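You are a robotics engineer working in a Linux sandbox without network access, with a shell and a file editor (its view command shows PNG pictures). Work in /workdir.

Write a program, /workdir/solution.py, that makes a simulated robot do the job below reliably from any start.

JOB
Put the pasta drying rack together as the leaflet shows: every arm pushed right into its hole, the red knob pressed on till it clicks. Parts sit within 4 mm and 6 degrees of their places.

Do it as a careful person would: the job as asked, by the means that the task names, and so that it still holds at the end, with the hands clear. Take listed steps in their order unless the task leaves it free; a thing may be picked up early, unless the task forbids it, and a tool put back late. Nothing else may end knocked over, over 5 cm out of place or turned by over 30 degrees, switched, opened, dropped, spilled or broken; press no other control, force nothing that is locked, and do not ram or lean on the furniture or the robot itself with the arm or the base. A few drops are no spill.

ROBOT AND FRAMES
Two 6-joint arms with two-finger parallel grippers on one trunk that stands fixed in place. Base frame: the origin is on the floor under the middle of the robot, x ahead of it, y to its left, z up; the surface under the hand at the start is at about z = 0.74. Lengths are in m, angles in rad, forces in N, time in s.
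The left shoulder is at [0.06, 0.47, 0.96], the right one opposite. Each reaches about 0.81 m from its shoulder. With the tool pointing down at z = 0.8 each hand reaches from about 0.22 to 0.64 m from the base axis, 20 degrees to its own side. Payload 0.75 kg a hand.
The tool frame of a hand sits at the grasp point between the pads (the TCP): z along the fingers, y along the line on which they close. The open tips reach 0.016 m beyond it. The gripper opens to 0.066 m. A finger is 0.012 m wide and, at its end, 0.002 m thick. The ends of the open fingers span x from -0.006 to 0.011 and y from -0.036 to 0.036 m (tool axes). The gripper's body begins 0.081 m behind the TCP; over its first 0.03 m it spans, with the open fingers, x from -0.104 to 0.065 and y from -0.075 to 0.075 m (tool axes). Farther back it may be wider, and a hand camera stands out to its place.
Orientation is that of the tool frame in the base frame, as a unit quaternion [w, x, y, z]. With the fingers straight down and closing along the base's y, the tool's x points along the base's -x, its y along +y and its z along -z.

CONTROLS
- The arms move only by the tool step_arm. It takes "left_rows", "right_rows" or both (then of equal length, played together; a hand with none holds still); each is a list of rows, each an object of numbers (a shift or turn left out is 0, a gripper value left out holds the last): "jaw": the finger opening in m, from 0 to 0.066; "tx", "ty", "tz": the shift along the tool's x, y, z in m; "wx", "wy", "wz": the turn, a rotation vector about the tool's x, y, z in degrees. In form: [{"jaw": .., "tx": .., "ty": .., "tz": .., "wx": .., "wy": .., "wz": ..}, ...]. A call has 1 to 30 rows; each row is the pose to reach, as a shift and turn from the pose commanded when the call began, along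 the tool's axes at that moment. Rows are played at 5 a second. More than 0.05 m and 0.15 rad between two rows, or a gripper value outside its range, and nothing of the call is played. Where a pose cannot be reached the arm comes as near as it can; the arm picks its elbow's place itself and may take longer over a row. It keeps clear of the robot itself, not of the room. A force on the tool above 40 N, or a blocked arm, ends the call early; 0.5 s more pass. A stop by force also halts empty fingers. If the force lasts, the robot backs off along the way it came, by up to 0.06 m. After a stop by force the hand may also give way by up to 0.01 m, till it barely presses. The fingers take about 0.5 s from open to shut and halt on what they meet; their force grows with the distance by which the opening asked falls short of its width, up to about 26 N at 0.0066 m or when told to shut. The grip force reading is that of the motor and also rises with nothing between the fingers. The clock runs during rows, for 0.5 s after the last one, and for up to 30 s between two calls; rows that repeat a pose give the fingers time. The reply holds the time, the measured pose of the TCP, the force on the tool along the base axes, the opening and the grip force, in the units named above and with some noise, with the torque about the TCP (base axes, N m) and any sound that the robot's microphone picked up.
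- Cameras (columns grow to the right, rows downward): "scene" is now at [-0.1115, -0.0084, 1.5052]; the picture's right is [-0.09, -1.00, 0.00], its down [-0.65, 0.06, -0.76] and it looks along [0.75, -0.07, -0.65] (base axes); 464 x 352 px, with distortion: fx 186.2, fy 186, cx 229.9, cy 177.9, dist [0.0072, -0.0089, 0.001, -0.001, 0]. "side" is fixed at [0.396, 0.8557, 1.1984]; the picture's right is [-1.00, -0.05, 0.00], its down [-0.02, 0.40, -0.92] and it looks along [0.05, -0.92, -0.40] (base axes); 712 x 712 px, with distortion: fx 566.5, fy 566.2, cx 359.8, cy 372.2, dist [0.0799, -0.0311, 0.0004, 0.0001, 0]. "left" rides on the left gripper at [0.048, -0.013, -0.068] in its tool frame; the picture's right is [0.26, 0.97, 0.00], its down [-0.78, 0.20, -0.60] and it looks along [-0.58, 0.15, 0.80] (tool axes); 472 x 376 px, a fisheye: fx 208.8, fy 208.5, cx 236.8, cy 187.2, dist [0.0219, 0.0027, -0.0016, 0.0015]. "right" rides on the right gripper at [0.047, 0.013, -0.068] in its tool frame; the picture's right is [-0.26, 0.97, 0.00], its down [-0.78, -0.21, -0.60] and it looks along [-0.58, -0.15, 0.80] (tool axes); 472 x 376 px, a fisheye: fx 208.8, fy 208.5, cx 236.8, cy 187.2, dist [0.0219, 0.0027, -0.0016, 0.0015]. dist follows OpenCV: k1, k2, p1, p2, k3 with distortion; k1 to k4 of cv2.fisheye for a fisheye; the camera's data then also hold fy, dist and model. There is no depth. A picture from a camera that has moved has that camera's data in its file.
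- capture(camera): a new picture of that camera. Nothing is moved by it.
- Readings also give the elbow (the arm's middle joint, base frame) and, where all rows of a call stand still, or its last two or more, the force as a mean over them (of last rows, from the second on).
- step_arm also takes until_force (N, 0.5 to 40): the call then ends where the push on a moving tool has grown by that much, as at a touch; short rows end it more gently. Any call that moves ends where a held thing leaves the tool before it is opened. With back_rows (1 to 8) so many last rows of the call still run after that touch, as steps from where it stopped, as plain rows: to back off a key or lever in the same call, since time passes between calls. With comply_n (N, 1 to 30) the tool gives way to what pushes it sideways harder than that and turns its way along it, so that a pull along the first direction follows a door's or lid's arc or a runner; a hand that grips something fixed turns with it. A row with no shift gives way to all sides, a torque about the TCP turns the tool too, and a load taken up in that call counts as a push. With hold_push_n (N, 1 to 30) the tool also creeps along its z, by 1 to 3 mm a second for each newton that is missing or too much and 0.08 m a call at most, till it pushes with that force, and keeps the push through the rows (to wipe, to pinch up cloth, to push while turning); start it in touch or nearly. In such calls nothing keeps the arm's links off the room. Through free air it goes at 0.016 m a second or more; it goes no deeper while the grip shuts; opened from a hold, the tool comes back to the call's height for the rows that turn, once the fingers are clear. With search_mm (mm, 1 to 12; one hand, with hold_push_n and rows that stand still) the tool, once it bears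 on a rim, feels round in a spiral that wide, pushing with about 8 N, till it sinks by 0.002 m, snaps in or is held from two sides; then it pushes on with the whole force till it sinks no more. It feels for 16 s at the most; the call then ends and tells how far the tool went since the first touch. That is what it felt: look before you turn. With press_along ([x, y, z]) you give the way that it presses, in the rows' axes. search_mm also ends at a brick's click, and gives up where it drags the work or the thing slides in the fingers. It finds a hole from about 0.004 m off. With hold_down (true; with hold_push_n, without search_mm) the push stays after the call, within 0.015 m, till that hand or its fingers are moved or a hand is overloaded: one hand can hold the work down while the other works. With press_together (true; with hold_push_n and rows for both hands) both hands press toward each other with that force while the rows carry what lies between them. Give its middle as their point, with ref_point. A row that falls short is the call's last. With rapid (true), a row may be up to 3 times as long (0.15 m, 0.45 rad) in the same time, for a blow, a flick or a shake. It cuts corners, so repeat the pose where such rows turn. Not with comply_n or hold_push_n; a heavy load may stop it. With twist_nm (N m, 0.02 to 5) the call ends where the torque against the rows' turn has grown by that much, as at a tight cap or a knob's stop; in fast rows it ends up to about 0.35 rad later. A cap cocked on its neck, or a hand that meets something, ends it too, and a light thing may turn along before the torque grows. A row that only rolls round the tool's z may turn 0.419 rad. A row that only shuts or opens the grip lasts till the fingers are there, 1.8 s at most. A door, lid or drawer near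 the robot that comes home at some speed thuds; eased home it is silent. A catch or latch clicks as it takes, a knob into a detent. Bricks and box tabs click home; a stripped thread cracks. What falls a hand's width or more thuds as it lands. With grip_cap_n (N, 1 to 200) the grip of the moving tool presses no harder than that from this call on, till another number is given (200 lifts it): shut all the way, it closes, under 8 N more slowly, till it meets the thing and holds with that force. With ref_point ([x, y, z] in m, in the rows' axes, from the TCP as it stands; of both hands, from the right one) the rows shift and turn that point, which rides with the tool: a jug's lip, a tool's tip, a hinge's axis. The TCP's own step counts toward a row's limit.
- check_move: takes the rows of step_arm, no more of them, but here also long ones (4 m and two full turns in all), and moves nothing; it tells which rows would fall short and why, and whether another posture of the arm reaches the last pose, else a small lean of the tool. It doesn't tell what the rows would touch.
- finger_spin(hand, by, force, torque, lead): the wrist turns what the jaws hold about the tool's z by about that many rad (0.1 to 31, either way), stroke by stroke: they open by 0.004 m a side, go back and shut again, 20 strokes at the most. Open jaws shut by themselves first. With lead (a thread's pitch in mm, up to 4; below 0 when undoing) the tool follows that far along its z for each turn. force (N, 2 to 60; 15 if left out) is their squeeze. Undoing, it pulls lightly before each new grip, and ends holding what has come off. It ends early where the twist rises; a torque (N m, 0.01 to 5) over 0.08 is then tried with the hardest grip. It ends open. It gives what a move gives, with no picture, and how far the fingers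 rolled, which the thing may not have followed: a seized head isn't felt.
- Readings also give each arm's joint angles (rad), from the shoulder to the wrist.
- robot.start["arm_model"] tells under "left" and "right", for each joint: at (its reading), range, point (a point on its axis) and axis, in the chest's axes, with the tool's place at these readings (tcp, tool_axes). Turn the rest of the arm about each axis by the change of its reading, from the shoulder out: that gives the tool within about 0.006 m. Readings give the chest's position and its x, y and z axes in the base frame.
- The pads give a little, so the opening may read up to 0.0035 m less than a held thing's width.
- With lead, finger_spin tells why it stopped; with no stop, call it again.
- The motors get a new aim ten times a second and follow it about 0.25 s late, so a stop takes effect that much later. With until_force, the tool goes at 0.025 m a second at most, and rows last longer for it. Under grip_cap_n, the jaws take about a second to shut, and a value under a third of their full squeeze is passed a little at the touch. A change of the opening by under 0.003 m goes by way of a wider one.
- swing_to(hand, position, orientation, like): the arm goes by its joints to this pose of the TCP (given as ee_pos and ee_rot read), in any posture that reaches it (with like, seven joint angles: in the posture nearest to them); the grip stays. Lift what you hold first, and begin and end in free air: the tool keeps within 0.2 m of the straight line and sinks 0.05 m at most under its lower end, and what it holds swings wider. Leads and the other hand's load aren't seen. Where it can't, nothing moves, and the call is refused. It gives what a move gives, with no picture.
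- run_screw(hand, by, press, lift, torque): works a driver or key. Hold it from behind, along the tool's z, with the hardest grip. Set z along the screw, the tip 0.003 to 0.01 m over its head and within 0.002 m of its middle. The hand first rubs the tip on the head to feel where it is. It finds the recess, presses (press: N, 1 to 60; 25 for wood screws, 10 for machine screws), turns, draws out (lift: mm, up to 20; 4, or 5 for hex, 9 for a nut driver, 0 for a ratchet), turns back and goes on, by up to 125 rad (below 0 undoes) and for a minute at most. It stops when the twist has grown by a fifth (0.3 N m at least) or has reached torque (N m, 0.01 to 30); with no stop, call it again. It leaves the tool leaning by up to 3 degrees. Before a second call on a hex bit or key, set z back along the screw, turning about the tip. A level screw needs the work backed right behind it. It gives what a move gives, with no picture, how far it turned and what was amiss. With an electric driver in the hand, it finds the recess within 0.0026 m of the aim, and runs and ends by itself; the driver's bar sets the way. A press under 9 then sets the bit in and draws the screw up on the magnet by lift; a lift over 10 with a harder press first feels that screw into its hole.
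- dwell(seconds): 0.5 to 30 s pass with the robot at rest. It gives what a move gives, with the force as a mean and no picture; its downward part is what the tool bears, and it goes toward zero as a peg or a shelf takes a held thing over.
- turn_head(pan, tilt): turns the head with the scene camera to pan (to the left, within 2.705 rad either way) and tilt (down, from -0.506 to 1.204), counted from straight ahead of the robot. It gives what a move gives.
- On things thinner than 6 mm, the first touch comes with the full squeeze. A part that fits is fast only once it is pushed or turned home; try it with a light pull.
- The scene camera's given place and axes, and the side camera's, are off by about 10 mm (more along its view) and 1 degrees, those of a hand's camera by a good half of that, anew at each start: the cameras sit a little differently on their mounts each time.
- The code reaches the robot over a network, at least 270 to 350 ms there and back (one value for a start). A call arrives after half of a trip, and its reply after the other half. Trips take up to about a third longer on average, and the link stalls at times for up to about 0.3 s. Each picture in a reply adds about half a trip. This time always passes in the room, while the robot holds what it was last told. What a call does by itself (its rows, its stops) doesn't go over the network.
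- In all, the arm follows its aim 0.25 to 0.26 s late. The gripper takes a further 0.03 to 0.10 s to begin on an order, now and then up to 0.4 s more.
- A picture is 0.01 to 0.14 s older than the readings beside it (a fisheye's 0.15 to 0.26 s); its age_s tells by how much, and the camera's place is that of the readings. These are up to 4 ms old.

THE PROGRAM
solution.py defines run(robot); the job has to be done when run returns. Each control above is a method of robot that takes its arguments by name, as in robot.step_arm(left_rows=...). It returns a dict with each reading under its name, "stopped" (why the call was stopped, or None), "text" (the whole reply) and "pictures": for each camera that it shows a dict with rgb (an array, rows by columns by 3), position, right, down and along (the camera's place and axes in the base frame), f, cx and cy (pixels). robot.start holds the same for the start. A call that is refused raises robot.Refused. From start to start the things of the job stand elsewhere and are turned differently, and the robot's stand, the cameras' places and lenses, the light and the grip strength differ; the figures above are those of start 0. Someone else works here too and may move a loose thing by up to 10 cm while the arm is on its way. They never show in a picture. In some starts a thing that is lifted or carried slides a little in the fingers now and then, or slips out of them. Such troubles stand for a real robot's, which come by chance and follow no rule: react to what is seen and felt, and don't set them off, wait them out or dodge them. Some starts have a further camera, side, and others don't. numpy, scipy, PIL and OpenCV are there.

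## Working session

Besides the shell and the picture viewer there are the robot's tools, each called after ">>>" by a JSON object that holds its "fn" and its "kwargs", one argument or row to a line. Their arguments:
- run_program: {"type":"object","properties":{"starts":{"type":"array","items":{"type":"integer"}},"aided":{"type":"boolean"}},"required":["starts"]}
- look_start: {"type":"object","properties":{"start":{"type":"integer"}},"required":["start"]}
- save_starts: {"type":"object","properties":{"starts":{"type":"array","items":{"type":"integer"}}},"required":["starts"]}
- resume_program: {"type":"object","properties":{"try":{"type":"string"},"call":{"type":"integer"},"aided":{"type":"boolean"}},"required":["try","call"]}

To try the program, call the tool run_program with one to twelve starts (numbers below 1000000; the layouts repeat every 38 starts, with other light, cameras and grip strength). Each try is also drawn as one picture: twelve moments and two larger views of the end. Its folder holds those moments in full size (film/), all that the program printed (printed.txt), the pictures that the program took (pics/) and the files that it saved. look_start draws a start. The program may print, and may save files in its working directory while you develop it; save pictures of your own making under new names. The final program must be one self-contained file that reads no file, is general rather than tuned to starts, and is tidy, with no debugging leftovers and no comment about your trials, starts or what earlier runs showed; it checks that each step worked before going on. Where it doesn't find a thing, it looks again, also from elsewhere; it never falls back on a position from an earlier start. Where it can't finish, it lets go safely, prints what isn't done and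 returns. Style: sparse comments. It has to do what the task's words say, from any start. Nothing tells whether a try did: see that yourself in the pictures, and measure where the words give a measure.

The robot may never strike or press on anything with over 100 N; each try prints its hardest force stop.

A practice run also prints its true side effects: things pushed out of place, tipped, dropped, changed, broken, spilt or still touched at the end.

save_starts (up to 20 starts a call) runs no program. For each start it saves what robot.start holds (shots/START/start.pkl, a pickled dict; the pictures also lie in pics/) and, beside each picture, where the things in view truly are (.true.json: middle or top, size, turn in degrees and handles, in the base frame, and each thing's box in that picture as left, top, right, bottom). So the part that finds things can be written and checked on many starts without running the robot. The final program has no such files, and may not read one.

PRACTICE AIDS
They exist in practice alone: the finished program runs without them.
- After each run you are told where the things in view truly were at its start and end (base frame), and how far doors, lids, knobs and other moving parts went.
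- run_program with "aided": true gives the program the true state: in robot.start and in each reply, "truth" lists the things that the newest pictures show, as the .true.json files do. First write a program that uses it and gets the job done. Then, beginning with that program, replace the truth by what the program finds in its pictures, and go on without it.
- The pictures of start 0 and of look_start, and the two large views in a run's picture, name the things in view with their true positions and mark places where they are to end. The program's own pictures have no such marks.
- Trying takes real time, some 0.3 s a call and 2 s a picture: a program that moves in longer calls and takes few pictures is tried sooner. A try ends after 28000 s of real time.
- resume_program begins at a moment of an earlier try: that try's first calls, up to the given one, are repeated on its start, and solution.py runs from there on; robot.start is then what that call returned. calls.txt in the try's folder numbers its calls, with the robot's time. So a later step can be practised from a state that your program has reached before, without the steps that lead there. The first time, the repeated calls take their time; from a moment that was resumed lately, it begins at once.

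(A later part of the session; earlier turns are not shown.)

>>> {"fn": "run_program", "kwargs": {
  "starts": [1185,1186,1187,1188,1189,1190,1191,1192,1193,1194,1195,1196],
  "aided": true
}}

```text
start 1185: the program ran to its end; ended at 221 s after 129 calls; force stops 0; side effects: none; picture: runs/093_start1185/film.png
truly, at the start (base frame, m): rack foot middle [0.442, 0.156, 0.753], turned 104.0 degrees; rack post middle [0.658, 0.297, 0.862], turned 164.0 degrees; drying arm middle [0.341, 0.379, 0.77], turned -90.0 degrees; drying arm middle [0.34, -0.203, 0.77], turned -85.0 degrees; drying arm middle [0.389, 0.379, 0.77], turned -90.0 degrees; drying arm middle [0.387, -0.199, 0.77], turned -85.0 degrees; drying arm middle [0.437, 0.379, 0.77], turned -90.0 degrees; drying arm middle [0.435, -0.195, 0.77], turned -85.0 degrees; drying arm middle [0.485, 0.38, 0.77], turned -90.0 degrees; drying arm middle [0.483, -0.191, 0.77], turned -85.0 degrees; top knob middle [0.611, -0.184, 0.773], turned 107.0 degrees; drying board middle [0.467, 0.38, 0.756], turned -90.0 degrees; drying board middle [0.463, -0.192, 0.754], turned -85.0 degrees
truly, at the end (base frame, m): rack foot middle [0.461, 0.029, 0.753], turned 102.0 degrees; rack post middle [0.461, 0.029, 0.867], turned 102.0 degrees; drying arm middle [0.341, 0.379, 0.77], turned -90.0 degrees; drying arm middle [0.34, -0.203, 0.77], turned -85.0 degrees; drying arm middle [0.389, 0.379, 0.77], turned -90.0 degrees; drying arm middle [0.387, -0.199, 0.77], turned -85.0 degrees; drying arm middle [0.437, 0.379, 0.77], turned -90.0 degrees; drying arm middle [0.435, -0.195, 0.77], turned -85.0 degrees; drying arm middle [0.485, 0.38, 0.77], turned -90.0 degrees; drying arm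 middle [0.483, -0.191, 0.77], turned -85.0 degrees; top knob middle [0.611, -0.184, 0.773], turned 107.0 degrees; drying board middle [0.467, 0.38, 0.756], turned -90.0 degrees
POST IN

start 1186: the program ran to its end; ended at 311 s after 167 calls; force stops 0; side effects: none; picture: runs/093_start1186/film.png
truly, at the start (base frame, m): rack foot middle [0.473, 0.133, 0.753], turned -92.0 degrees; rack post middle [0.649, 0.117, 0.862], turned -18.0 degrees; drying arm middle [0.351, 0.364, 0.77], turned -87.0 degrees; drying arm middle [0.377, -0.207, 0.77], turned -91.0 degrees; drying arm middle [0.399, 0.366, 0.77], turned -87.0 degrees; drying arm middle [0.425, -0.208, 0.77], turned -91.0 degrees; drying arm middle [0.447, 0.368, 0.77], turned -87.0 degrees; drying arm middle [0.473, -0.209, 0.77], turned -91.0 degrees; drying arm middle [0.495, 0.37, 0.77], turned -87.0 degrees; drying arm middle [0.521, -0.21, 0.77], turned -91.0 degrees; top knob middle [0.64, -0.178, 0.773], turned -103.0 degrees; drying board middle [0.501, -0.21, 0.754], turned -91.0 degrees; drying board middle [0.477, 0.369, 0.756], turned -87.0 degrees
truly, at the end (base frame, m): rack foot middle [0.421, 0.03, 0.753], turned -90.0 degrees; rack post middle [0.421, 0.03, 0.867], turned 0.0 degrees; drying arm middle [0.351, 0.364, 0.77], turned -87.0 degrees; drying arm middle [0.377, -0.208, 0.77], turned -93.0 degrees; drying arm middle [0.399, 0.366, 0.77], turned -87.0 degrees; drying arm middle [0.425, -0.211, 0.77], turned -93.0 degrees; drying arm middle [0.447, 0.368, 0.77], turned -87.0 degrees; drying arm middle [0.473, -0.213, 0.77], turned -94.0 degrees; drying arm middle [0.495, 0.37, 0.77], turned -87.0 degrees; drying arm middle [0.52, -0.216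, 0.77], turned -94.0 degrees; top knob middle [0.636, -0.17, 0.767], turned -140.0 degrees; drying board middle [0.477, 0.369, 0.756], turned -87.0 degrees
POST IN

start 1187: the program ran to its end; ended at 303 s after 161 calls; force stops 0; side effects: rack post is still touched; picture: runs/093_start1187/film.png
truly, at the start (base frame, m): rack foot middle [0.558, 0.087, 0.753], turned 136.0 degrees; rack post middle [0.444, 0.302, 0.862], turned -50.0 degrees; drying arm middle [0.349, 0.43, 0.77], turned -90.0 degrees; drying arm middle [0.363, -0.166, 0.77], turned -92.0 degrees; drying arm middle [0.397, 0.43, 0.77], turned -90.0 degrees; drying arm middle [0.411, -0.167, 0.77], turned -92.0 degrees; drying arm middle [0.445, 0.43, 0.77], turned -90.0 degrees; drying arm middle [0.459, -0.169, 0.77], turned -92.0 degrees; drying arm middle [0.493, 0.43, 0.77], turned -90.0 degrees; drying arm middle [0.507, -0.17, 0.77], turned -92.0 degrees; top knob middle [0.636, -0.175, 0.773], turned -118.0 degrees; drying board middle [0.487, -0.169, 0.754], turned -92.0 degrees; drying board middle [0.475, 0.43, 0.756], turned -90.0 degrees
truly, at the end (base frame, m): rack foot middle [0.392, 0.155, 0.753], turned 134.0 degrees; rack post middle [0.334, 0.441, 1.126], turned -82.0 degrees; drying arm middle [0.349, 0.43, 0.77], turned -90.0 degrees; drying arm middle [0.363, -0.166, 0.77], turned -92.0 degrees; drying arm middle [0.397, 0.43, 0.77], turned -90.0 degrees; drying arm middle [0.411, -0.167, 0.77], turned -92.0 degrees; drying arm middle [0.445, 0.43, 0.77], turned -90.0 degrees; drying arm middle [0.459, -0.169, 0.77], turned -92.0 degrees; drying arm middle [0.493, 0.43, 0.77], turned -90.0 degrees; drying arm middle [0.507, -0.17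, 0.77], turned -92.0 degrees; top knob middle [0.636, -0.175, 0.773], turned -118.0 degrees; drying board middle [0.475, 0.43, 0.756], turned -90.0 degrees
GAVE UP the post can't be brought to its hole like this
CRASH Trouble(Trouble("the post can't be put back"))

start 1188: the program ran to its end; ended at 221 s after 131 calls; force stops 0; side effects: none; picture: runs/093_start1188/film.png
truly, at the start (base frame, m): rack foot middle [0.38, -0.052, 0.753], turned 130.0 degrees; rack post middle [0.602, 0.087, 0.862], turned -59.0 degrees; drying arm middle [0.285, 0.266, 0.77], turned -93.0 degrees; drying arm middle [0.279, -0.284, 0.77], turned -101.0 degrees; drying arm middle [0.333, 0.263, 0.77], turned -93.0 degrees; drying arm middle [0.326, -0.293, 0.77], turned -101.0 degrees; drying arm middle [0.381, 0.26, 0.77], turned -93.0 degrees; drying arm middle [0.373, -0.302, 0.77], turned -101.0 degrees; drying arm middle [0.429, 0.258, 0.77], turned -93.0 degrees; drying arm middle [0.42, -0.311, 0.77], turned -101.0 degrees; top knob middle [0.517, -0.327, 0.773], turned -56.0 degrees; drying board middle [0.411, 0.259, 0.756], turned -93.0 degrees; drying board middle [0.401, -0.308, 0.754], turned -101.0 degrees
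truly, at the end (base frame, m): rack foot middle [0.448, -0.009, 0.753], turned 128.0 degrees; rack post middle [0.448, -0.009, 0.867], turned 129.0 degrees; drying arm middle [0.285, 0.266, 0.77], turned -93.0 degrees; drying arm middle [0.279, -0.284, 0.77], turned -101.0 degrees; drying arm middle [0.333, 0.263, 0.77], turned -93.0 degrees; drying arm middle [0.326, -0.293, 0.77], turned -101.0 degrees; drying arm middle [0.381, 0.26, 0.77], turned -93.0 degrees; drying arm middle [0.373, -0.302, 0.77], turned -101.0 degrees; drying arm middle [0.429, 0.258, 0.77], turned -93.0 degrees; drying arm middle [0.42, -0.311, 0.77], turned -101.0 degrees; top knob middle [0.517, -0.327, 0.773], turned -56.0 degrees; drying board middle [0.401, -0.308, 0.754], turned -101.0 degrees; drying board middle [0.411, 0.259, 0.756], turned -93.0 degrees
POST IN

start 1189: the program ran to its end; ended at 255 s after 141 calls; force stops 0; side effects: none; picture: runs/093_start1189/film.png
truly, at the start (base frame, m): rack foot middle [0.468, 0.079, 0.753], turned -148.0 degrees; rack post middle [0.631, 0.348, 0.874], turned -92.0 degrees; drying arm middle [0.355, 0.325, 0.77], turned -94.0 degrees; drying arm middle [0.335, -0.287, 0.77], turned -68.0 degrees; drying arm middle [0.402, 0.321, 0.77], turned -94.0 degrees; drying arm middle [0.38, -0.269, 0.77], turned -68.0 degrees; drying arm middle [0.45, 0.318, 0.77], turned -94.0 degrees; drying arm middle [0.424, -0.251, 0.77], turned -68.0 degrees; drying arm middle [0.498, 0.314, 0.77], turned -94.0 degrees; drying arm middle [0.468, -0.232, 0.77], turned -68.0 degrees; top knob middle [0.571, -0.167, 0.773], turned 67.0 degrees; drying board middle [0.48, 0.315, 0.756], turned -94.0 degrees; drying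 board middle [0.45, -0.24, 0.754], turned -68.0 degrees
truly, at the end (base frame, m): rack foot middle [0.465, 0.03, 0.753], turned -147.0 degrees; rack post middle [0.686, 0.155, 0.76], turned -180.0 degrees; drying arm middle [0.355, 0.325, 0.77], turned -94.0 degrees; drying arm middle [0.335, -0.287, 0.77], turned -68.0 degrees; drying arm middle [0.402, 0.321, 0.77], turned -94.0 degrees; drying arm middle [0.38, -0.269, 0.77], turned -68.0 degrees; drying arm middle [0.45, 0.318, 0.77], turned -94.0 degrees; drying arm middle [0.424, -0.251, 0.77], turned -68.0 degrees; drying arm middle [0.498, 0.314, 0.77], turned -94.0 degrees; drying arm middle [0.468, -0.232, 0.77], turned -68.0 degrees; top knob middle [0.571, -0.167, 0.773], turned 67.0 degrees; drying board middle [0.48, 0.315, 0.756], turned -94.0 degrees; drying board middle [0.45, -0.24, 0.754], turned -68.0 degrees
GAVE UP the post is out of reach

start 1190: the program ran to its end; ended at 275 s after 146 calls; force stops 0; side effects: none; picture: runs/093_start1190/film.png
truly, at the start (base frame, m): rack foot middle [0.521, -0.049, 0.753], turned -148.0 degrees; rack post middle [0.321, 0.152, 0.862], turned -175.0 degrees; drying arm middle [0.299, 0.28, 0.77], turned -90.0 degrees; drying arm middle [0.301, -0.32, 0.77], turned -90.0 degrees; drying arm middle [0.347, 0.28, 0.77], turned -90.0 degrees; drying arm middle [0.349, -0.32, 0.77], turned -90.0 degrees; drying arm middle [0.395, 0.28, 0.77], turned -90.0 degrees; drying arm middle [0.397, -0.32, 0.77], turned -90.0 degrees; drying arm middle [0.443, 0.28, 0.77], turned -90.0 degrees; drying arm middle [0.445, -0.32, 0.77], turned -90.0 degrees; top knob middle [0.51, -0.308, 0.773], turned -61.0 degrees; drying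 board middle [0.425, 0.28, 0.756], turned -90.0 degrees; drying board middle [0.425, -0.32, 0.754], turned -90.0 degrees
truly, at the end (base frame, m): rack foot middle [0.473, 0.003, 0.753], turned -148.0 degrees; rack post middle [0.473, 0.003, 0.867], turned 121.0 degrees; drying arm middle [0.299, 0.28, 0.77], turned -90.0 degrees; drying arm middle [0.301, -0.32, 0.77], turned -90.0 degrees; drying arm middle [0.347, 0.28, 0.77], turned -90.0 degrees; drying arm middle [0.349, -0.32, 0.77], turned -90.0 degrees; drying arm middle [0.395, 0.281, 0.77], turned -90.0 degrees; drying arm middle [0.397, -0.32, 0.77], turned -90.0 degrees; drying arm middle [0.443, 0.281, 0.77], turned -90.0 degrees; drying arm middle [0.445, -0.32, 0.77], turned -90.0 degrees; top knob middle [0.51, -0.308, 0.773], turned -61.0 degrees; drying board middle [0.425, -0.32, 0.754], turned -90.0 degrees; drying board middle [0.425, 0.281, 0.756], turned -90.0 degrees
POST IN

start 1191: the program ran to its end; ended at 279 s after 164 calls; force stops 0; side effects: none; picture: runs/093_start1191/film.png
truly, at the start (base frame, m): rack foot middle [0.393, -0.024, 0.753], turned -31.0 degrees; rack post middle [0.665, 0.286, 0.862], turned 45.0 degrees; drying arm middle [0.325, 0.347, 0.77], turned -99.0 degrees; drying arm middle [0.334, -0.249, 0.77], turned -93.0 degrees; drying arm middle [0.372, 0.339, 0.77], turned -99.0 degrees; drying arm middle [0.381, -0.252, 0.77], turned -93.0 degrees; drying arm middle [0.42, 0.331, 0.77], turned -99.0 degrees; drying arm middle [0.429, -0.254, 0.77], turned -93.0 degrees; drying arm middle [0.467, 0.323, 0.77], turned -99.0 degrees; drying arm middle [0.477, -0.257, 0.77], turned -93.0 degrees; top knob middle [0.579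, -0.309, 0.773], turned 151.0 degrees; drying board middle [0.449, 0.326, 0.756], turned -99.0 degrees; drying board middle [0.457, -0.256, 0.754], turned -93.0 degrees
truly, at the end (base frame, m): rack foot middle [0.468, -0.01, 0.753], turned -33.0 degrees; rack post middle [0.468, -0.01, 0.867], turned 57.0 degrees; drying arm middle [0.32, 0.348, 0.77], turned -100.0 degrees; drying arm middle [0.334, -0.249, 0.77], turned -93.0 degrees; drying arm middle [0.368, 0.34, 0.77], turned -100.0 degrees; drying arm middle [0.381, -0.252, 0.77], turned -93.0 degrees; drying arm middle [0.415, 0.331, 0.77], turned -100.0 degrees; drying arm middle [0.429, -0.254, 0.77], turned -93.0 degrees; drying arm middle [0.462, 0.323, 0.77], turned -100.0 degrees; drying arm middle [0.477, -0.257, 0.77], turned -93.0 degrees; top knob middle [0.579, -0.309, 0.773], turned 151.0 degrees; drying board middle [0.444, 0.326, 0.756], turned -100.0 degrees; drying board middle [0.457, -0.256, 0.754], turned -93.0 degrees
POST IN

start 1192: the program ran to its end; ended at 467 s after 255 calls; force stops 0; side effects: none; picture: runs/093_start1192/film.png
truly, at the start (base frame, m): rack foot middle [0.485, 0.095, 0.753], turned -169.0 degrees; rack post middle [0.626, 0.096, 0.862], turned -144.0 degrees; drying arm middle [0.364, 0.319, 0.77], turned -89.0 degrees; drying arm middle [0.369, -0.206, 0.77], turned -114.0 degrees; drying arm middle [0.412, 0.321, 0.77], turned -89.0 degrees; drying arm middle [0.412, -0.226, 0.77], turned -114.0 degrees; drying arm middle [0.46, 0.322, 0.77], turned -89.0 degrees; drying arm middle [0.456, -0.245, 0.77], turned -114.0 degrees; drying arm middle [0.508, 0.323, 0.77], turned -89.0 degrees; drying arm middle [0.5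, -0.265, 0.77], turned -114.0 degrees; top knob middle [0.576, -0.239, 0.773], turned -103.0 degrees; drying board middle [0.49, 0.323, 0.756], turned -89.0 degrees; drying board middle [0.482, -0.257, 0.754], turned -114.0 degrees
truly, at the end (base frame, m): rack foot middle [0.441, 0.021, 0.753], turned -171.0 degrees; rack post middle [0.441, 0.021, 0.867], turned -80.0 degrees; drying arm middle [0.364, 0.319, 0.77], turned -89.0 degrees; drying arm middle [0.369, -0.206, 0.77], turned -114.0 degrees; drying arm middle [0.412, 0.321, 0.77], turned -89.0 degrees; drying arm middle [0.412, -0.226, 0.77], turned -114.0 degrees; drying arm middle [0.46, 0.322, 0.77], turned -89.0 degrees; drying arm middle [0.456, -0.245, 0.77], turned -114.0 degrees; drying arm middle [0.508, 0.323, 0.77], turned -89.0 degrees; drying arm middle [0.5, -0.265, 0.77], turned -114.0 degrees; top knob middle [0.576, -0.239, 0.773], turned -103.0 degrees; drying board middle [0.49, 0.323, 0.756], turned -89.0 degrees
POST IN

start 1193: the program ran to its end; ended at 382 s after 231 calls; force stops 0; side effects: none; picture: runs/093_start1193/film.png
truly, at the start (base frame, m): rack foot middle [0.479, 0.022, 0.753], turned 157.0 degrees; rack post middle [0.612, 0.259, 0.862], turned 71.0 degrees; drying arm middle [0.282, 0.263, 0.77], turned -89.0 degrees; drying arm middle [0.283, -0.27, 0.77], turned -103.0 degrees; drying arm middle [0.33, 0.264, 0.77], turned -89.0 degrees; drying arm middle [0.33, -0.28, 0.77], turned -103.0 degrees; drying arm middle [0.378, 0.265, 0.77], turned -89.0 degrees; drying arm middle [0.377, -0.291, 0.77], turned -103.0 degrees; drying arm middle [0.426, 0.266, 0.77], turned -89.0 degrees; drying arm middle [0.424, -0.302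, 0.77], turned -103.0 degrees; top knob middle [0.521, -0.386, 0.773], turned 158.0 degrees; drying board middle [0.408, 0.265, 0.756], turned -89.0 degrees; drying board middle [0.404, -0.297, 0.754], turned -103.0 degrees
truly, at the end (base frame, m): rack foot middle [0.479, 0.022, 0.753], turned 157.0 degrees; rack post middle [0.48, 0.022, 0.867], turned -113.0 degrees; drying arm middle [0.276, 0.274, 0.77], turned -90.0 degrees; drying arm middle [0.283, -0.27, 0.77], turned -103.0 degrees; drying arm middle [0.324, 0.274, 0.77], turned -90.0 degrees; drying arm middle [0.33, -0.28, 0.77], turned -103.0 degrees; drying arm middle [0.372, 0.274, 0.77], turned -90.0 degrees; drying arm middle [0.377, -0.291, 0.77], turned -103.0 degrees; drying arm middle [0.42, 0.274, 0.77], turned -90.0 degrees; drying arm middle [0.424, -0.302, 0.77], turned -103.0 degrees; top knob middle [0.521, -0.386, 0.773], turned 158.0 degrees; drying board middle [0.404, -0.297, 0.754], turned -103.0 degrees; drying board middle [0.402, 0.275, 0.756], turned -90.0 degrees
POST IN

start 1194: the program ran to its end; ended at 227 s after 128 calls; force stops 0; side effects: none; picture: runs/093_start1194/film.png
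truly, at the start (base frame, m): rack foot middle [0.571, 0.068, 0.753], turned -16.0 degrees; rack post middle [0.365, 0.076, 0.862], turned -66.0 degrees; drying arm middle [0.352, 0.333, 0.77], turned -97.0 degrees; drying arm middle [0.337, -0.251, 0.77], turned -92.0 degrees; drying arm middle [0.4, 0.327, 0.77], turned -97.0 degrees; drying arm middle [0.385, -0.252, 0.77], turned -92.0 degrees; drying arm middle [0.447, 0.321, 0.77], turned -97.0 degrees; drying arm middle [0.433, -0.254, 0.77], turned -92.0 degrees; drying arm middle [0.495, 0.314, 0.77], turned -97.0 degrees; drying arm middle [0.481, -0.255, 0.77], turned -92.0 degrees; top knob middle [0.657, -0.296, 0.761], turned 121.0 degrees; drying board middle [0.477, 0.317, 0.756], turned -97.0 degrees; drying board middle [0.461, -0.254, 0.754], turned -92.0 degrees
truly, at the end (base frame, m): rack foot middle [0.477, 0.004, 0.753], turned -14.0 degrees; rack post middle [0.477, 0.003, 0.867], turned 76.0 degrees; drying arm middle [0.352, 0.333, 0.77], turned -97.0 degrees; drying arm middle [0.337, -0.251, 0.77], turned -92.0 degrees; drying arm middle [0.4, 0.327, 0.77], turned -97.0 degrees; drying arm middle [0.385, -0.252, 0.77], turned -92.0 degrees; drying arm middle [0.447, 0.321, 0.77], turned -97.0 degrees; drying arm middle [0.433, -0.254, 0.77], turned -92.0 degrees; drying arm middle [0.495, 0.314, 0.77], turned -97.0 degrees; drying arm middle [0.481, -0.255, 0.77], turned -92.0 degrees; top knob middle [0.657, -0.296, 0.761], turned 121.0 degrees; drying board middle [0.477, 0.317, 0.756], turned -97.0 degrees; drying board middle [0.461, -0.254, 0.754], turned -92.0 degrees
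POST IN

start 1195: the program ran to its end; ended at 245 s after 143 calls; force stops 0; side effects: none; picture: runs/093_start1195/film.png
truly, at the start (base frame, m): rack foot middle [0.488, 0.038, 0.753], turned 69.0 degrees; rack post middle [0.328, 0.193, 0.862], turned -165.0 degrees; drying arm middle [0.28, 0.336, 0.77], turned -82.0 degrees; drying arm middle [0.301, -0.208, 0.77], turned -92.0 degrees; drying arm middle [0.327, 0.343, 0.77], turned -82.0 degrees; drying arm middle [0.349, -0.209, 0.77], turned -92.0 degrees; drying arm middle [0.375, 0.35, 0.77], turned -82.0 degrees; drying arm middle [0.397, -0.211, 0.77], turned -92.0 degrees; drying arm middle [0.422, 0.357, 0.77], turned -82.0 degrees; drying arm middle [0.445, -0.212, 0.77], turned -92.0 degrees; top knob middle [0.53, -0.225, 0.773], turned -118.0 degrees; drying board middle [0.405, 0.354, 0.756], turned -82.0 degrees; drying board middle [0.425, -0.212, 0.754], turned -92.0 degrees
truly, at the end (base frame, m): rack foot middle [0.458, 0.014, 0.753], turned 68.0 degrees; rack post middle [0.458, 0.014, 0.867], turned 68.0 degrees; drying arm middle [0.28, 0.336, 0.77], turned -82.0 degrees; drying arm middle [0.301, -0.208, 0.77], turned -92.0 degrees; drying arm middle [0.327, 0.343, 0.77], turned -82.0 degrees; drying arm middle [0.349, -0.209, 0.77], turned -92.0 degrees; drying arm middle [0.375, 0.35, 0.77], turned -82.0 degrees; drying arm middle [0.397, -0.211, 0.77], turned -92.0 degrees; drying arm middle [0.422, 0.357, 0.77], turned -82.0 degrees; drying arm middle [0.445, -0.212, 0.77], turned -92.0 degrees; top knob middle [0.53, -0.225, 0.773], turned -118.0 degrees; drying board middle [0.405, 0.354, 0.756], turned -82.0 degrees; drying board middle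 [0.425, -0.212, 0.754], turned -92.0 degrees
POST IN

start 1196: the program ran to its end; ended at 463 s after 284 calls; force stops 0; side effects: rack post on the floor; rack post is still touched; picture: runs/093_start1196/film.png
truly, at the start (base frame, m): rack foot middle [0.407, 0.098, 0.753], turned -53.0 degrees; rack post middle [0.301, 0.302, 0.862], turned 31.0 degrees; drying arm middle [0.349, 0.43, 0.77], turned -90.0 degrees; drying arm middle [0.357, -0.185, 0.77], turned -81.0 degrees; drying arm middle [0.397, 0.43, 0.77], turned -90.0 degrees; drying arm middle [0.404, -0.177, 0.77], turned -81.0 degrees; drying arm middle [0.445, 0.43, 0.77], turned -90.0 degrees; drying arm middle [0.452, -0.17, 0.77], turned -81.0 degrees; drying arm middle [0.493, 0.43, 0.77], turned -90.0 degrees; drying arm middle [0.499, -0.163, 0.77], turned -81.0 degrees; top knob middle [0.614, -0.175, 0.773], turned -35.0 degrees; drying board middle [0.479, -0.166, 0.754], turned -81.0 degrees; drying board middle [0.475, 0.43, 0.756], turned -90.0 degrees
truly, at the end (base frame, m): rack foot middle [0.447, 0.055, 0.753], turned -56.0 degrees; rack post middle [-0.214, 0.078, 0.088], turned 80.0 degrees; drying arm middle [0.349, 0.43, 0.77], turned -90.0 degrees; drying arm middle [0.357, -0.185, 0.77], turned -81.0 degrees; drying arm middle [0.397, 0.43, 0.77], turned -90.0 degrees; drying arm middle [0.404, -0.177, 0.77], turned -81.0 degrees; drying arm middle [0.445, 0.43, 0.77], turned -90.0 degrees; drying arm middle [0.452, -0.17, 0.77], turned -81.0 degrees; drying arm middle [0.493, 0.43, 0.77], turned -90.0 degrees; drying arm middle [0.499, -0.163, 0.77], turned -81.0 degrees; top knob middle [0.614, -0.175, 0.773], turned -35.0 degrees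; drying board middle [0.475, 0.43, 0.756], turned -90.0 degrees
GAVE UP no post was found
```

```bash
cd /workdir && for d in runs/093_*; do echo "== $d $(cat $d/printed.txt)"; grep -h "DROP\|MOVED rack post\|TROUBLE\|gripped" $d/dev.txt | awk '/DROP/{f=1} f' | cut -c1-150; done
```

```text
== runs/093_start1185 POST IN
  69 DROP at [0.6246 0.2598 1.1338]
  72 TROUBLE Trouble('dropped') [('set_post', 1789), ('g', 2075), ('before_bring', 2145)]
  77 MOVED rack post [0.656 0.295 0.897] [0.7   0.385 0.76 ] 90
  93   gripped left post 0.0389 [-2.2  0.   0.1  0.1  0.  -0.1]
  95 MOVED rack post [0.7   0.385 0.76 ] [0.7   0.386 0.802] 85
 113 MOVED rack post [0.462 0.03  0.899] [0.461 0.027 0.879] 1
== runs/093_start1186 POST IN
  67 DROP at [0.6044 0.1269 1.1539]
  70 TROUBLE Trouble('dropped') [('set_post', 1789), ('g', 2075), ('before_bring', 2145)]
  75 MOVED rack post [0.65  0.119 0.908] [ 0.605 -0.001  0.76 ] 90
 104   gripped left post 0.0391 [ 1.3  0.  -0.3  0.1 -0.1 -0.2]
 109 TROUBLE Trouble('the post lies too far off') [('set_post', 1788), ('fetch_any', 1643), ('fetch', 1623)]
 114 MOVED rack post [ 0.605 -0.001  0.76 ] [0.556 0.042 0.76 ] 90
 128   gripped left post 0.0384 [ 0.1  0.  -0.3  0.2  0.1  0. ]
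 130 MOVED rack post [0.556 0.042 0.76 ] [0.555 0.042 0.806] 90
 151 MOVED rack post [0.421 0.03  0.899] [0.422 0.031 0.876] 0
== runs/093_start1187 GAVE UP the post can't be brought to its hole like this
CRASH Trouble(Trouble("the post can't be put back"))
  73 DROP at [0.4453 0.0905 1.0945]
  76 TROUBLE Trouble('dropped') [('set_post', 1789), ('g', 2075), ('before_bring', 2145)]
  81 MOVED rack post [0.442 0.303 0.909] [0.599 0.004 0.777] 99
  95 MOVED rack post [0.599 0.004 0.777] [0.548 0.    0.76 ] 90
 109   gripped left post 0.0387 [-0.4  0.  -1.1  0.2 -0.1  0. ]
 111 MOVED rack post [0.548 0.    0.76 ] [0.548 0.001 0.806] 90
 111 TROUBLE Stuck("the post can't be brought to its hole like this") [('set_post', 1789), ('g', 2076), ('bring', 1704)]
 114 MOVED rack post [0.548 0.001 0.806] [0.539 0.015 0.86 ] 90
 117 TROUBLE Stuck("the post can't be brought to its hole like this") [('set_post', 1789), ('g', 2076), ('bring', 1704)]
 120 TROUBLE Stuck("the post can't be brought to its hole like this") [('set_post', 1789), ('g', 2076), ('bring', 1704)]
 123 TROUBLE Stuck("the post can't be brought to its hole like this") [('set_post', 1789), ('g', 2076), ('bring', 1704)]
 126 TROUBLE Stuck("the post can't be brought to its hole like this") [('set_post', 1789), ('g', 2076), ('bring', 1704)]
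 129 TROUBLE Stuck("the post can't be brought to its hole like this") [('set_post', 1789), ('g', 2076), ('bring', 1704)]
 132 TROUBLE Stuck("the post can't be brought to its hole like this") [('set_post', 1789), ('g', 2076), ('bring', 1704)]
 135 TROUBLE Stuck("the post can't be brought to its hole like this") [('set_post', 1789), ('g', 2076), ('bring', 1704)]
 138 TROUBLE Stuck("the post can't be brought to its hole like this") [('set_post', 1789), ('g', 2076), ('bring', 1704)]
 141 TROUBLE Trouble("the post can't be put back") [('stand_clear', 2006), ('g', 2076), ('put_back', 1687)]
 143 TROUBLE Trouble("the post can't be put back") [('stand_clear', 2006), ('g', 2076), ('put_back', 1687)]
 145 TROUBLE Trouble("the post can't be put back") [('stand_clear', 2006), ('g', 2076), ('put_back', 1687)]
 147 TROUBLE Trouble("the post can't be put back") [('stand_clear', 2006), ('g', 2076), ('put_back', 1687)]
 150 TROUBLE Trouble("the post can't be put back") [('stand_clear', 2006), ('g', 2076), ('put_back', 1687)]
 152 TROUBLE Trouble("the post can't be put back") [('stand_clear', 2006), ('g', 2076), ('put_back', 1687)]
 154 TROUBLE Trouble("the post can't be put back") [('stand_clear', 2006), ('g', 2076), ('put_back', 1687)]
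 156 TROUBLE Trouble("the post can't be put back") [('stand_clear', 2006), ('g', 2076), ('put_back', 1687)]
 158 TROUBLE Trouble("the post can't be put back") [('stand_clear', 2006), ('g', 2076), ('put_back', 1687)]
 160 TROUBLE Trouble("the post can't be put back") [('stand_clear', 2006), ('g', 2076), ('put_back', 1687)]
== runs/093_start1188 POST IN
  74 DROP at [0.4973 0.0337 1.054 ]
  77 TROUBLE Trouble('dropped') [('set_post', 1789), ('g', 2075), ('before_bring', 2145)]
  82 MOVED rack post [0.602 0.087 0.908] [ 0.667 -0.116  0.76 ] 90
  99   gripped right post 0.0378 [ 0.4  0.  -1.5  0.   0.1  0.1]
 101 MOVED rack post [ 0.667 -0.116  0.76 ] [ 0.664 -0.118  0.788] 73
 118 MOVED rack post [ 0.447 -0.013  0.897] [ 0.446 -0.011  0.875] 1
== runs/093_start1189 GAVE UP the post is out of reach
  66 DROP at [0.6223 0.3052 1.0808]
  69 TROUBLE Trouble('dropped') [('set_post', 1789), ('g', 2075), ('before_bring', 2145)]
  73 MOVED rack post [0.631 0.35  0.919] [0.686 0.155 0.76 ] 90
  73 TROUBLE Trouble('the post is out of reach') [('set_post', 1788), ('fetch_any', 1642)]
  76 TROUBLE Trouble('the post is out of reach') [('set_post', 1788), ('fetch_any', 1642)]
  81 TROUBLE Trouble('the post is out of reach') [('set_post', 1788), ('fetch_any', 1642)]
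  96 TROUBLE Trouble('the post is out of reach') [('set_post', 1788), ('fetch_any', 1643), ('fetch', 1612)]
 102 TROUBLE Trouble('the post is out of reach') [('set_post', 1788), ('fetch_any', 1642)]
 105 TROUBLE Trouble('the post is out of reach') [('set_post', 1788), ('fetch_any', 1642)]
 118 TROUBLE Trouble('the post is out of reach') [('set_post', 1788), ('fetch_any', 1643), ('fetch', 1612)]
 126 TROUBLE Trouble('the post is out of reach') [('set_post', 1788), ('fetch_any', 1642)]
 135 TROUBLE Trouble('the post is out of reach') [('set_post', 1788), ('fetch_any', 1643), ('fetch', 1612)]
== runs/093_start1190 POST IN
  80 DROP at [0.3483 0.1232 1.0596]
  83 TROUBLE Trouble('dropped') [('set_post', 1789), ('g', 2075), ('before_bring', 2145)]
  88 MOVED rack post [0.322 0.152 0.91 ] [0.449 0.134 0.76 ] 90
  92 TROUBLE Unseen("the post wasn't seen where it should be") [('set_post', 1788), ('fetch_any', 1643), ('fetch', 1602), ('g', 2076), ('recognise', 1
 110   gripped left post 0.0388 [-0.3  0.   0.4  0.4  0.1  0.1]
 112 MOVED rack post [0.449 0.134 0.76 ] [0.448 0.131 0.808] 91
 133 MOVED rack post [0.474 0.004 0.899] [0.471 0.003 0.876] 1
== runs/093_start1191 POST IN
  77 DROP at [0.6447 0.2381 1.0346]
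  80 TROUBLE Trouble('dropped') [('set_post', 1789), ('g', 2075), ('before_bring', 2145)]
  85 MOVED rack post [0.665 0.289 0.907] [0.712 0.129 0.76 ] 90
 102   gripped left post 0.0392 [ 0.2  0.  -0.3  0.  -0.2 -0.1]
 107 TROUBLE Trouble('the post lies too far off') [('set_post', 1788), ('fetch_any', 1643), ('fetch', 1623)]
 113 MOVED rack post [0.712 0.129 0.76 ] [0.658 0.15  0.76 ] 90
 127   gripped left post 0.0388 [-0.5  0.   0.3  0.3  0.1  0.2]
 129 MOVED rack post [0.658 0.15  0.76 ] [0.658 0.15  0.81 ] 90
== runs/093_start1192 POST IN
  83 DROP at [0.4872 0.045  1.0549]
  86 TROUBLE Trouble('dropped') [('set_post', 1789), ('g', 2075), ('before_bring', 2145)]
  91 MOVED rack post [0.624 0.096 0.907] [0.63 0.09 0.76] 90
 106 TROUBLE Unseen("the post wasn't seen where it should be") [('set_post', 1788), ('fetch_any', 1643), ('fetch', 1615), ('g', 2076), ('close_on', 15
 137 TROUBLE Trouble('the fingers missed the post') [('set_post', 1788), ('fetch_any', 1643), ('fetch', 1615), ('g', 2076), ('close_on', 1592)]
 152 TROUBLE Unseen("the post wasn't seen where it should be") [('set_post', 1788), ('fetch_any', 1643), ('fetch', 1602), ('g', 2076), ('recognise', 1
 168 TROUBLE Unseen("the post wasn't seen where it should be") [('set_post', 1788), ('fetch_any', 1643), ('fetch', 1602), ('g', 2076), ('recognise', 1
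 194   gripped left post 0.0388 [-0.5  0.   0.3 -0.1 -0.1 -0.3]
 199 TROUBLE Trouble('the post lies too far off') [('set_post', 1788), ('fetch_any', 1643), ('fetch', 1623)]
 205 MOVED rack post [0.63 0.09 0.76] [0.526 0.148 0.76 ] 90
 221   gripped left post 0.0388 [ 0.6 -0.   0.4 -0.   0.3  0.1]
 223 MOVED rack post [0.526 0.148 0.76 ] [0.525 0.148 0.807] 90
 240 MOVED rack post [0.442 0.021 0.899] [0.441 0.021 0.878] 0
== runs/093_start1193 POST IN
  56 DROP at [0.6145 0.2672 1.0723]
  59 TROUBLE Trouble('dropped') [('set_post', 1789), ('g', 2075), ('before_bring', 2145)]
  64 MOVED rack post [0.613 0.258 0.908] [0.763 0.227 0.762] 89
  82   gripped left post 0.0385 [ 0.4  0.   0.2 -0.   0.1 -0.1]
  87 TROUBLE Trouble('the post lies too far off') [('set_post', 1788), ('fetch_any', 1643), ('fetch', 1623)]
  93 MOVED rack post [0.763 0.227 0.762] [0.68  0.258 0.76 ] 90
 110   gripped left post 0.0393 [-1.3 -0.  -0.6 -0.1 -0.2 -0. ]
 112 MOVED rack post [0.68  0.258 0.76 ] [0.677 0.259 0.805] 91
 112 TROUBLE Stuck("the post can't be brought to its hole like this") [('set_post', 1789), ('g', 2076), ('bring', 1704)]
 124 MOVED rack post [0.678 0.259 0.807] [0.682 0.27  0.76 ] 90
 138   gripped left post 0.038 [-0.4  0.   0.5  0.1  0.  -0.2]
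 140 MOVED rack post [0.682 0.27  0.76 ] [0.681 0.271 0.807] 90
 162 MOVED rack post [0.479 0.021 0.9  ] [0.479 0.023 0.877] 0
 169 TROUBLE Trouble('the left arm was stopped: stopped in row 6 (left hand): the arm was blocked (forearm on something outside); the commanded pose i
 197   gripped left post 0.0393 [ 0.1  0.  -0.4  0.2  0.2 -0.1]
== runs/093_start1194 POST IN
  72 DROP at [0.3665 0.0802 1.0696]
  75 TROUBLE Trouble('dropped') [('set_post', 1789), ('g', 2075), ('before_bring', 2145)]
  80 MOVED rack post [0.364 0.077 0.909] [0.278 0.172 0.76 ] 90
  94   gripped left post 0.0386 [-1.2  0.   0.1  0.1 -0.   0.1]
  96 MOVED rack post [0.278 0.172 0.76 ] [0.278 0.172 0.807] 90
== runs/093_start1195 POST IN
  80 DROP at [0.4173 0.0867 1.0582]
  83 TROUBLE Trouble('dropped') [('set_post', 1789), ('g', 2075), ('before_bring', 2145)]
  88 MOVED rack post [0.327 0.193 0.911] [0.291 0.147 0.76 ] 90
 105   gripped left post 0.0389 [-0.5 -0.  -0.7 -0.1  0.   0. ]
 107 MOVED rack post [0.291 0.147 0.76 ] [0.292 0.148 0.808] 92
 128 MOVED rack post [0.459 0.016 0.899] [0.458 0.016 0.875] 1
== runs/093_start1196 GAVE UP no post was found
  69 DROP at [0.3051 0.3009 1.0722]
  72 TROUBLE Trouble('dropped') [('set_post', 1789), ('g', 2075), ('before_bring', 2145)]
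  77 MOVED rack post [0.3   0.301 0.911] [-0.213  0.076  0.089] 48
  98 TROUBLE Unseen('no post was found') [('set_post', 1788), ('fetch_any', 1638), ('candidates', 1478), ('g', 2076), ('seek', 1434)]
 122 TROUBLE Unseen('no post was found') [('set_post', 1788), ('fetch_any', 1638), ('candidates', 1478), ('g', 2076), ('seek', 1434)]
 146 TROUBLE Unseen('no post was found') [('set_post', 1788), ('fetch_any', 1638), ('candidates', 1478), ('g', 2076), ('seek', 1434)]
 170 TROUBLE Unseen('no post was found') [('set_post', 1788), ('fetch_any', 1638), ('candidates', 1478), ('g', 2076), ('seek', 1434)]
 194 TROUBLE Unseen('no post was found') [('set_post', 1788), ('fetch_any', 1638), ('candidates', 1478), ('g', 2076), ('seek', 1434)]
 218 TROUBLE Unseen('no post was found') [('set_post', 1788), ('fetch_any', 1638), ('candidates', 1478), ('g', 2076), ('seek', 1434)]
 242 TROUBLE Unseen('no post was found') [('set_post', 1788), ('fetch_any', 1638), ('candidates', 1478), ('g', 2076), ('seek', 1434)]
 255 TROUBLE Unseen("the post wasn't seen where it should be") [('set_post', 1788), ('fetch_any', 1643), ('fetch', 1602), ('g', 2076), ('recognise', 1
 280 TROUBLE Unseen('no post was found') [('set_post', 1788), ('fetch_any', 1638), ('candidates', 1478), ('g', 2076), ('seek', 1434)]
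```

```bash
cd /workdir && sed -n '/DROP/,/ 117 TROUBLE/p' runs/093_start1187/dev.txt | cut -c1-200; sed -n '/DROP/,/ 102 TROUBLE/p' runs/093_start1189/dev.txt | cut -c1-160; sed -n '/ 112 TROUBLE/,$p' runs/093_start1193/dev.txt | grep -v creep| cut -c1-200 | head -40
```

```text
  73 DROP at [0.4453 0.0905 1.0945]
  74 NOTE step_arm ['heard: thud']
  76 TROUBLE Trouble('dropped') [('set_post', 1789), ('g', 2075), ('before_bring', 2145)]
  81 MOVED rack post [0.442 0.303 0.909] [0.599 0.004 0.777] 99
  81 SURVEY t=145 real=226 foot [0.468 0.068] [([0.473, 0.065, 0.753], 137.0, 0)] {'post': 1, 'arm': 8, 'knob': 1, 'stray arm': 0} {}
  81   STRAYS [] [('post', [0.599, 0.004, 0.777], 47.0)]
  81   place [0.38 0.15] [0.468 0.068]
  85    see foot 0.71 1 [ 5.  -6.5  0.8 -0.2  0.6 -4.4]
  85     foot [0.4766 0.0691] 47 [([0.473, 0.065, 0.753], 137.0, 0)]
  95 MOVED rack foot [0.473 0.065 0.753] [0.392 0.155 0.753] 0
  95 MOVED rack post [0.599 0.004 0.777] [0.548 0.    0.76 ] 90
  95 SURVEY t=175 real=261 foot [0.392 0.152] [([0.392, 0.155, 0.753], 134.0, 0)] {'post': 1, 'arm': 8, 'knob': 1, 'stray arm': 0} {}
  95   STRAYS [] [('post', [0.548, 0.0, 0.76], -121.0)]
  95   place [0.38 0.15] [0.392 0.152]
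  95   plan left -1.3 height 0.152 angle 125
  95   plan left -1.3 height 0.152 angle 125
  98    see post 0.82 1 [ -1.5 -23.6  -3.   -4.6   1.3  -0.5]
  98   plan left 1.4 height 0.118 angle 60
 102    see post 0.79 0 [-1.1 -1.6 -3.  -0.2  0.9 -0. ]
 103    see post 0.81 0 [-0.7 -1.2 -4.2  0.   0.8 -0.1]
 109   gripped left post 0.0387 [-0.4  0.  -1.1  0.2 -0.1  0. ]
 111 MOVED rack post [0.548 0.    0.76 ] [0.548 0.001 0.806] 90
 111    see held post 0.74 12 [-14.6 -11.6  64.9  -8.7  10.2   0.6]
 111 TROUBLE Stuck("the post can't be brought to its hole like this") [('set_post', 1789), ('g', 2076), ('bring', 1704)]
 114 MOVED rack post [0.548 0.001 0.806] [0.539 0.015 0.86 ] 90
 114    see held post 0.81 2 [-1.7 -0.9 35.  -0.5  0.9  0.2]
 117 SURVEY t=220 real=343 foot [0.392 0.152] [([0.392, 0.155, 0.753], 134.0, 0)] {'post': 0, 'arm': 8, 'knob': 1, 'stray arm': 0} {}
 117   place [0.46 0.06] [0.392 0.152]
 117 TROUBLE Stuck("the post can't be brought to its hole like this") [('set_post', 1789), ('g', 2076), ('bring', 1704)]
  66 DROP at [0.6223 0.3052 1.0808]
  67 NOTE step_arm ['heard: thud']
  69 TROUBLE Trouble('dropped') [('set_post', 1789), ('g', 2075), ('before_bring', 2145)]
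  73 MOVED rack post [0.631 0.35  0.919] [0.686 0.155 0.76 ] 90
  73 SURVEY t=134 real=243 foot [0.476 0.04 ] [([0.465, 0.03, 0.753], -147.0, 0)] {'post': 1, 'arm': 8, 'knob': 1, 'stray arm': 0} {}
  73   STRAYS [] [('post', [0.686, 0.155, 0.76], -180.0)]
  73   place [0.46 0.03] [0.476 0.04 ]
  73 TROUBLE Trouble('the post is out of reach') [('set_post', 1788), ('fetch_any', 1642)]
  76 SURVEY t=139 real=252 foot [0.476 0.04 ] [([0.465, 0.03, 0.753], -147.0, 0)] {'post': 1, 'arm': 8, 'knob': 1, 'stray arm': 0} {}
  76   STRAYS [] [('post', [0.686, 0.155, 0.76], -180.0)]
  76   place [0.46 0.03] [0.476 0.04 ]
  76 TROUBLE Trouble('the post is out of reach') [('set_post', 1788), ('fetch_any', 1642)]
  79 SURVEY t=144 real=262 foot [0.476 0.04 ] [([0.465, 0.03, 0.753], -147.0, 0)] {'post': 1, 'arm': 8, 'knob': 1, 'stray arm': 0} {}
  79   STRAYS [] [('post', [0.686, 0.155, 0.76], -180.0)]
  79   place [0.46 0.03] [0.476 0.04 ]
  81   seek post 1
  81 TROUBLE Trouble('the post is out of reach') [('set_post', 1788), ('fetch_any', 1642)]
  85 SURVEY t=153 real=280 foot [0.468 0.036] [([0.465, 0.03, 0.753], -147.0, 0)] {'post': 1, 'arm': 8, 'knob': 1, 'stray arm': 0} {}
  85   STRAYS [] [('post', [0.686, 0.155, 0.76], -180.0)]
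  85   place [0.46 0.03] [0.468 0.036]
  93   seek post 1
  93   plan left 2.3 height 0.181 angle 115
  93   plan left 2.3 height 0.181 angle 115
  96    see post 0.90 1 [  1.2 -30.    5.9  -1.1   0.9  -0.9]
  96 TROUBLE Trouble('the post is out of reach') [('set_post', 1788), ('fetch_any', 1643), ('fetch', 1612)]
 102 SURVEY t=183 real=332 foot [0.476 0.04 ] [([0.465, 0.03, 0.753], -147.0, 0)] {'post': 1, 'arm': 8, 'knob': 1, 'stray arm': 0} {}
 102   STRAYS [] [('post', [0.686, 0.155, 0.76], -180.0)]
 102   place [0.46 0.03] [0.476 0.04 ]
 102 TROUBLE Trouble('the post is out of reach') [('set_post', 1788), ('fetch_any', 1642)]
 112 TROUBLE Stuck("the post can't be brought to its hole like this") [('set_post', 1789), ('g', 2076), ('bring', 1704)]
 114    see held post 0.82 0 [ 0.1 -0.1  0.  -0.  -0.   0.1]
 121 PUT BACK
 124 MOVED rack post [0.678 0.259 0.807] [0.682 0.27  0.76 ] 90
 124 SURVEY t=208 real=338 foot [0.484 0.02 ] [([0.479, 0.022, 0.753], 157.0, 0)] {'post': 1, 'arm': 8, 'knob': 1, 'stray arm': 0} {}
 124   STRAYS [] [('post', [0.682, 0.27, 0.76], 69.0)]
 124   place [0.46 0.  ] [0.484 0.02 ]
 124   plan left -0.4 height 0.152 angle 125
 124   plan left -0.4 height 0.152 angle 125
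 127    see post 0.92 3 [ 2.7 24.3 26.3 10.4 -0.5  0.1]
 127   plan left 1.5 height 0.148 angle 60
 131    see post 0.83 0 [-0.2  0.6 -2.   0.6 -0.5 -0. ]
 132    see post 0.85 1 [-0.6  0.8 -1.   0.7 -0.4 -1.9]
 138   gripped left post 0.038 [-0.4  0.   0.5  0.1  0.  -0.2]
 140 MOVED rack post [0.682 0.27  0.76 ] [0.681 0.271 0.807] 90
 140    wider held post 0.61 0.84 8.5 24.6 [ 2.  -0.5 -0.6 -0.2 -0.3  2.5] [-18.9  20.6  -1.2   3.3   3.4   0.6]
 140    see held post 0.84 2 [ 2.  -0.5 -0.6 -0.2 -0.3  2.5]
 143    see foot 0.84 1 [ 3.5 -1.5  1.3  0.6 -0.3  4.1]
 143     foot [0.4879 0.0213] 67 [([0.479, 0.022, 0.753], 157.0, 0)]
 149    see held post 0.90 0 [ 0.3  0.  -0.2  0.  -0.1 -0.1]
 150    see post 0.81 1 [ 7.5  1.   0.9 -0.7  0.4  0.8]
 150      cmp 0.80 0.81 [  2.9   8.  -54.5  -0.1  -0.7   0.2] sd [2.  2.  1.2 0.7 0.7] read [ -4.5   9.  -53.3   0.4  -0.3]
 152      cmp 0.81 0.85 [ -0.4   1.6 -12.4   0.    0.2   0.1] sd [2.  2.2 1.9 0.6 0.6] read [  1.2  -5.7 -11.4   0.3  -0.3]
 162 MOVED rack post [0.479 0.021 0.9  ] [0.479 0.023 0.877] 0
 162    progress [9.2 0.5] [-0.2  0.2] 32N [([0.479, 0.023, 0.877], -24.0, 0)] [0]
 164    progress [18.8  0.8] [0.1 0.7] 32N [([0.479, 0.023, 0.868], -23.0, 1)] [1]
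 168 NOTE step_arm ['the left forearm leant on something, up to 26 N', 'stopped in row 6 (left hand): the arm was blocked (forearm on something outside); the commanded pose is now the measured one']
 169 TROUBLE Trouble('the left arm was stopped: stopped in row 6 (left hand): the arm was blocked (forearm on something outside); the commanded pose is now the measured one') [('set_post', 1794), ('le
 180 SURVEY t=300 real=461 foot [0.484 0.016] [([0.479, 0.022, 0.753], 157.0, 0)] {'post': 2, 'arm': 8, 'knob': 1, 'stray arm': 0} {}
 180   place [ 0.38 -0.14] [0.484 0.016]
 181 SURVEY t=300 real=465 foot [0.484 0.02 ] [([0.479, 0.022, 0.753], 157.0, 0)] {'post': 2, 'arm': 8, 'knob': 1, 'stray arm': 0} {}
 181   place [ 0.38 -0.14] [0.484 0.02 ]
 182 SURVEY t=300 real=468 foot [0.484 0.02 ] [([0.479, 0.022, 0.753], 157.0, 0)] {'post': 2, 'arm': 8, 'knob': 1, 'stray arm': 0} {}
 182   place [ 0.38 -0.14] [0.484 0.02 ]
 183 SURVEY t=300 real=471 foot [0.488 0.02 ] [([0.479, 0.022, 0.753], 157.0, 0)] {'post': 2, 'arm': 8, 'knob': 1, 'stray arm': 0} {}
 183   plan left -1.5 height 0.202 angle 135
 183   plan right -1.1 height 0.202 angle 135
 183   plan left -1.5 height 0.202 angle 135
 186    see post 0.84 0 [18.7  6.   1.9  0.2 -0.4  0.5]
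 186   plan left -1.3 height 0.202 angle 125
```

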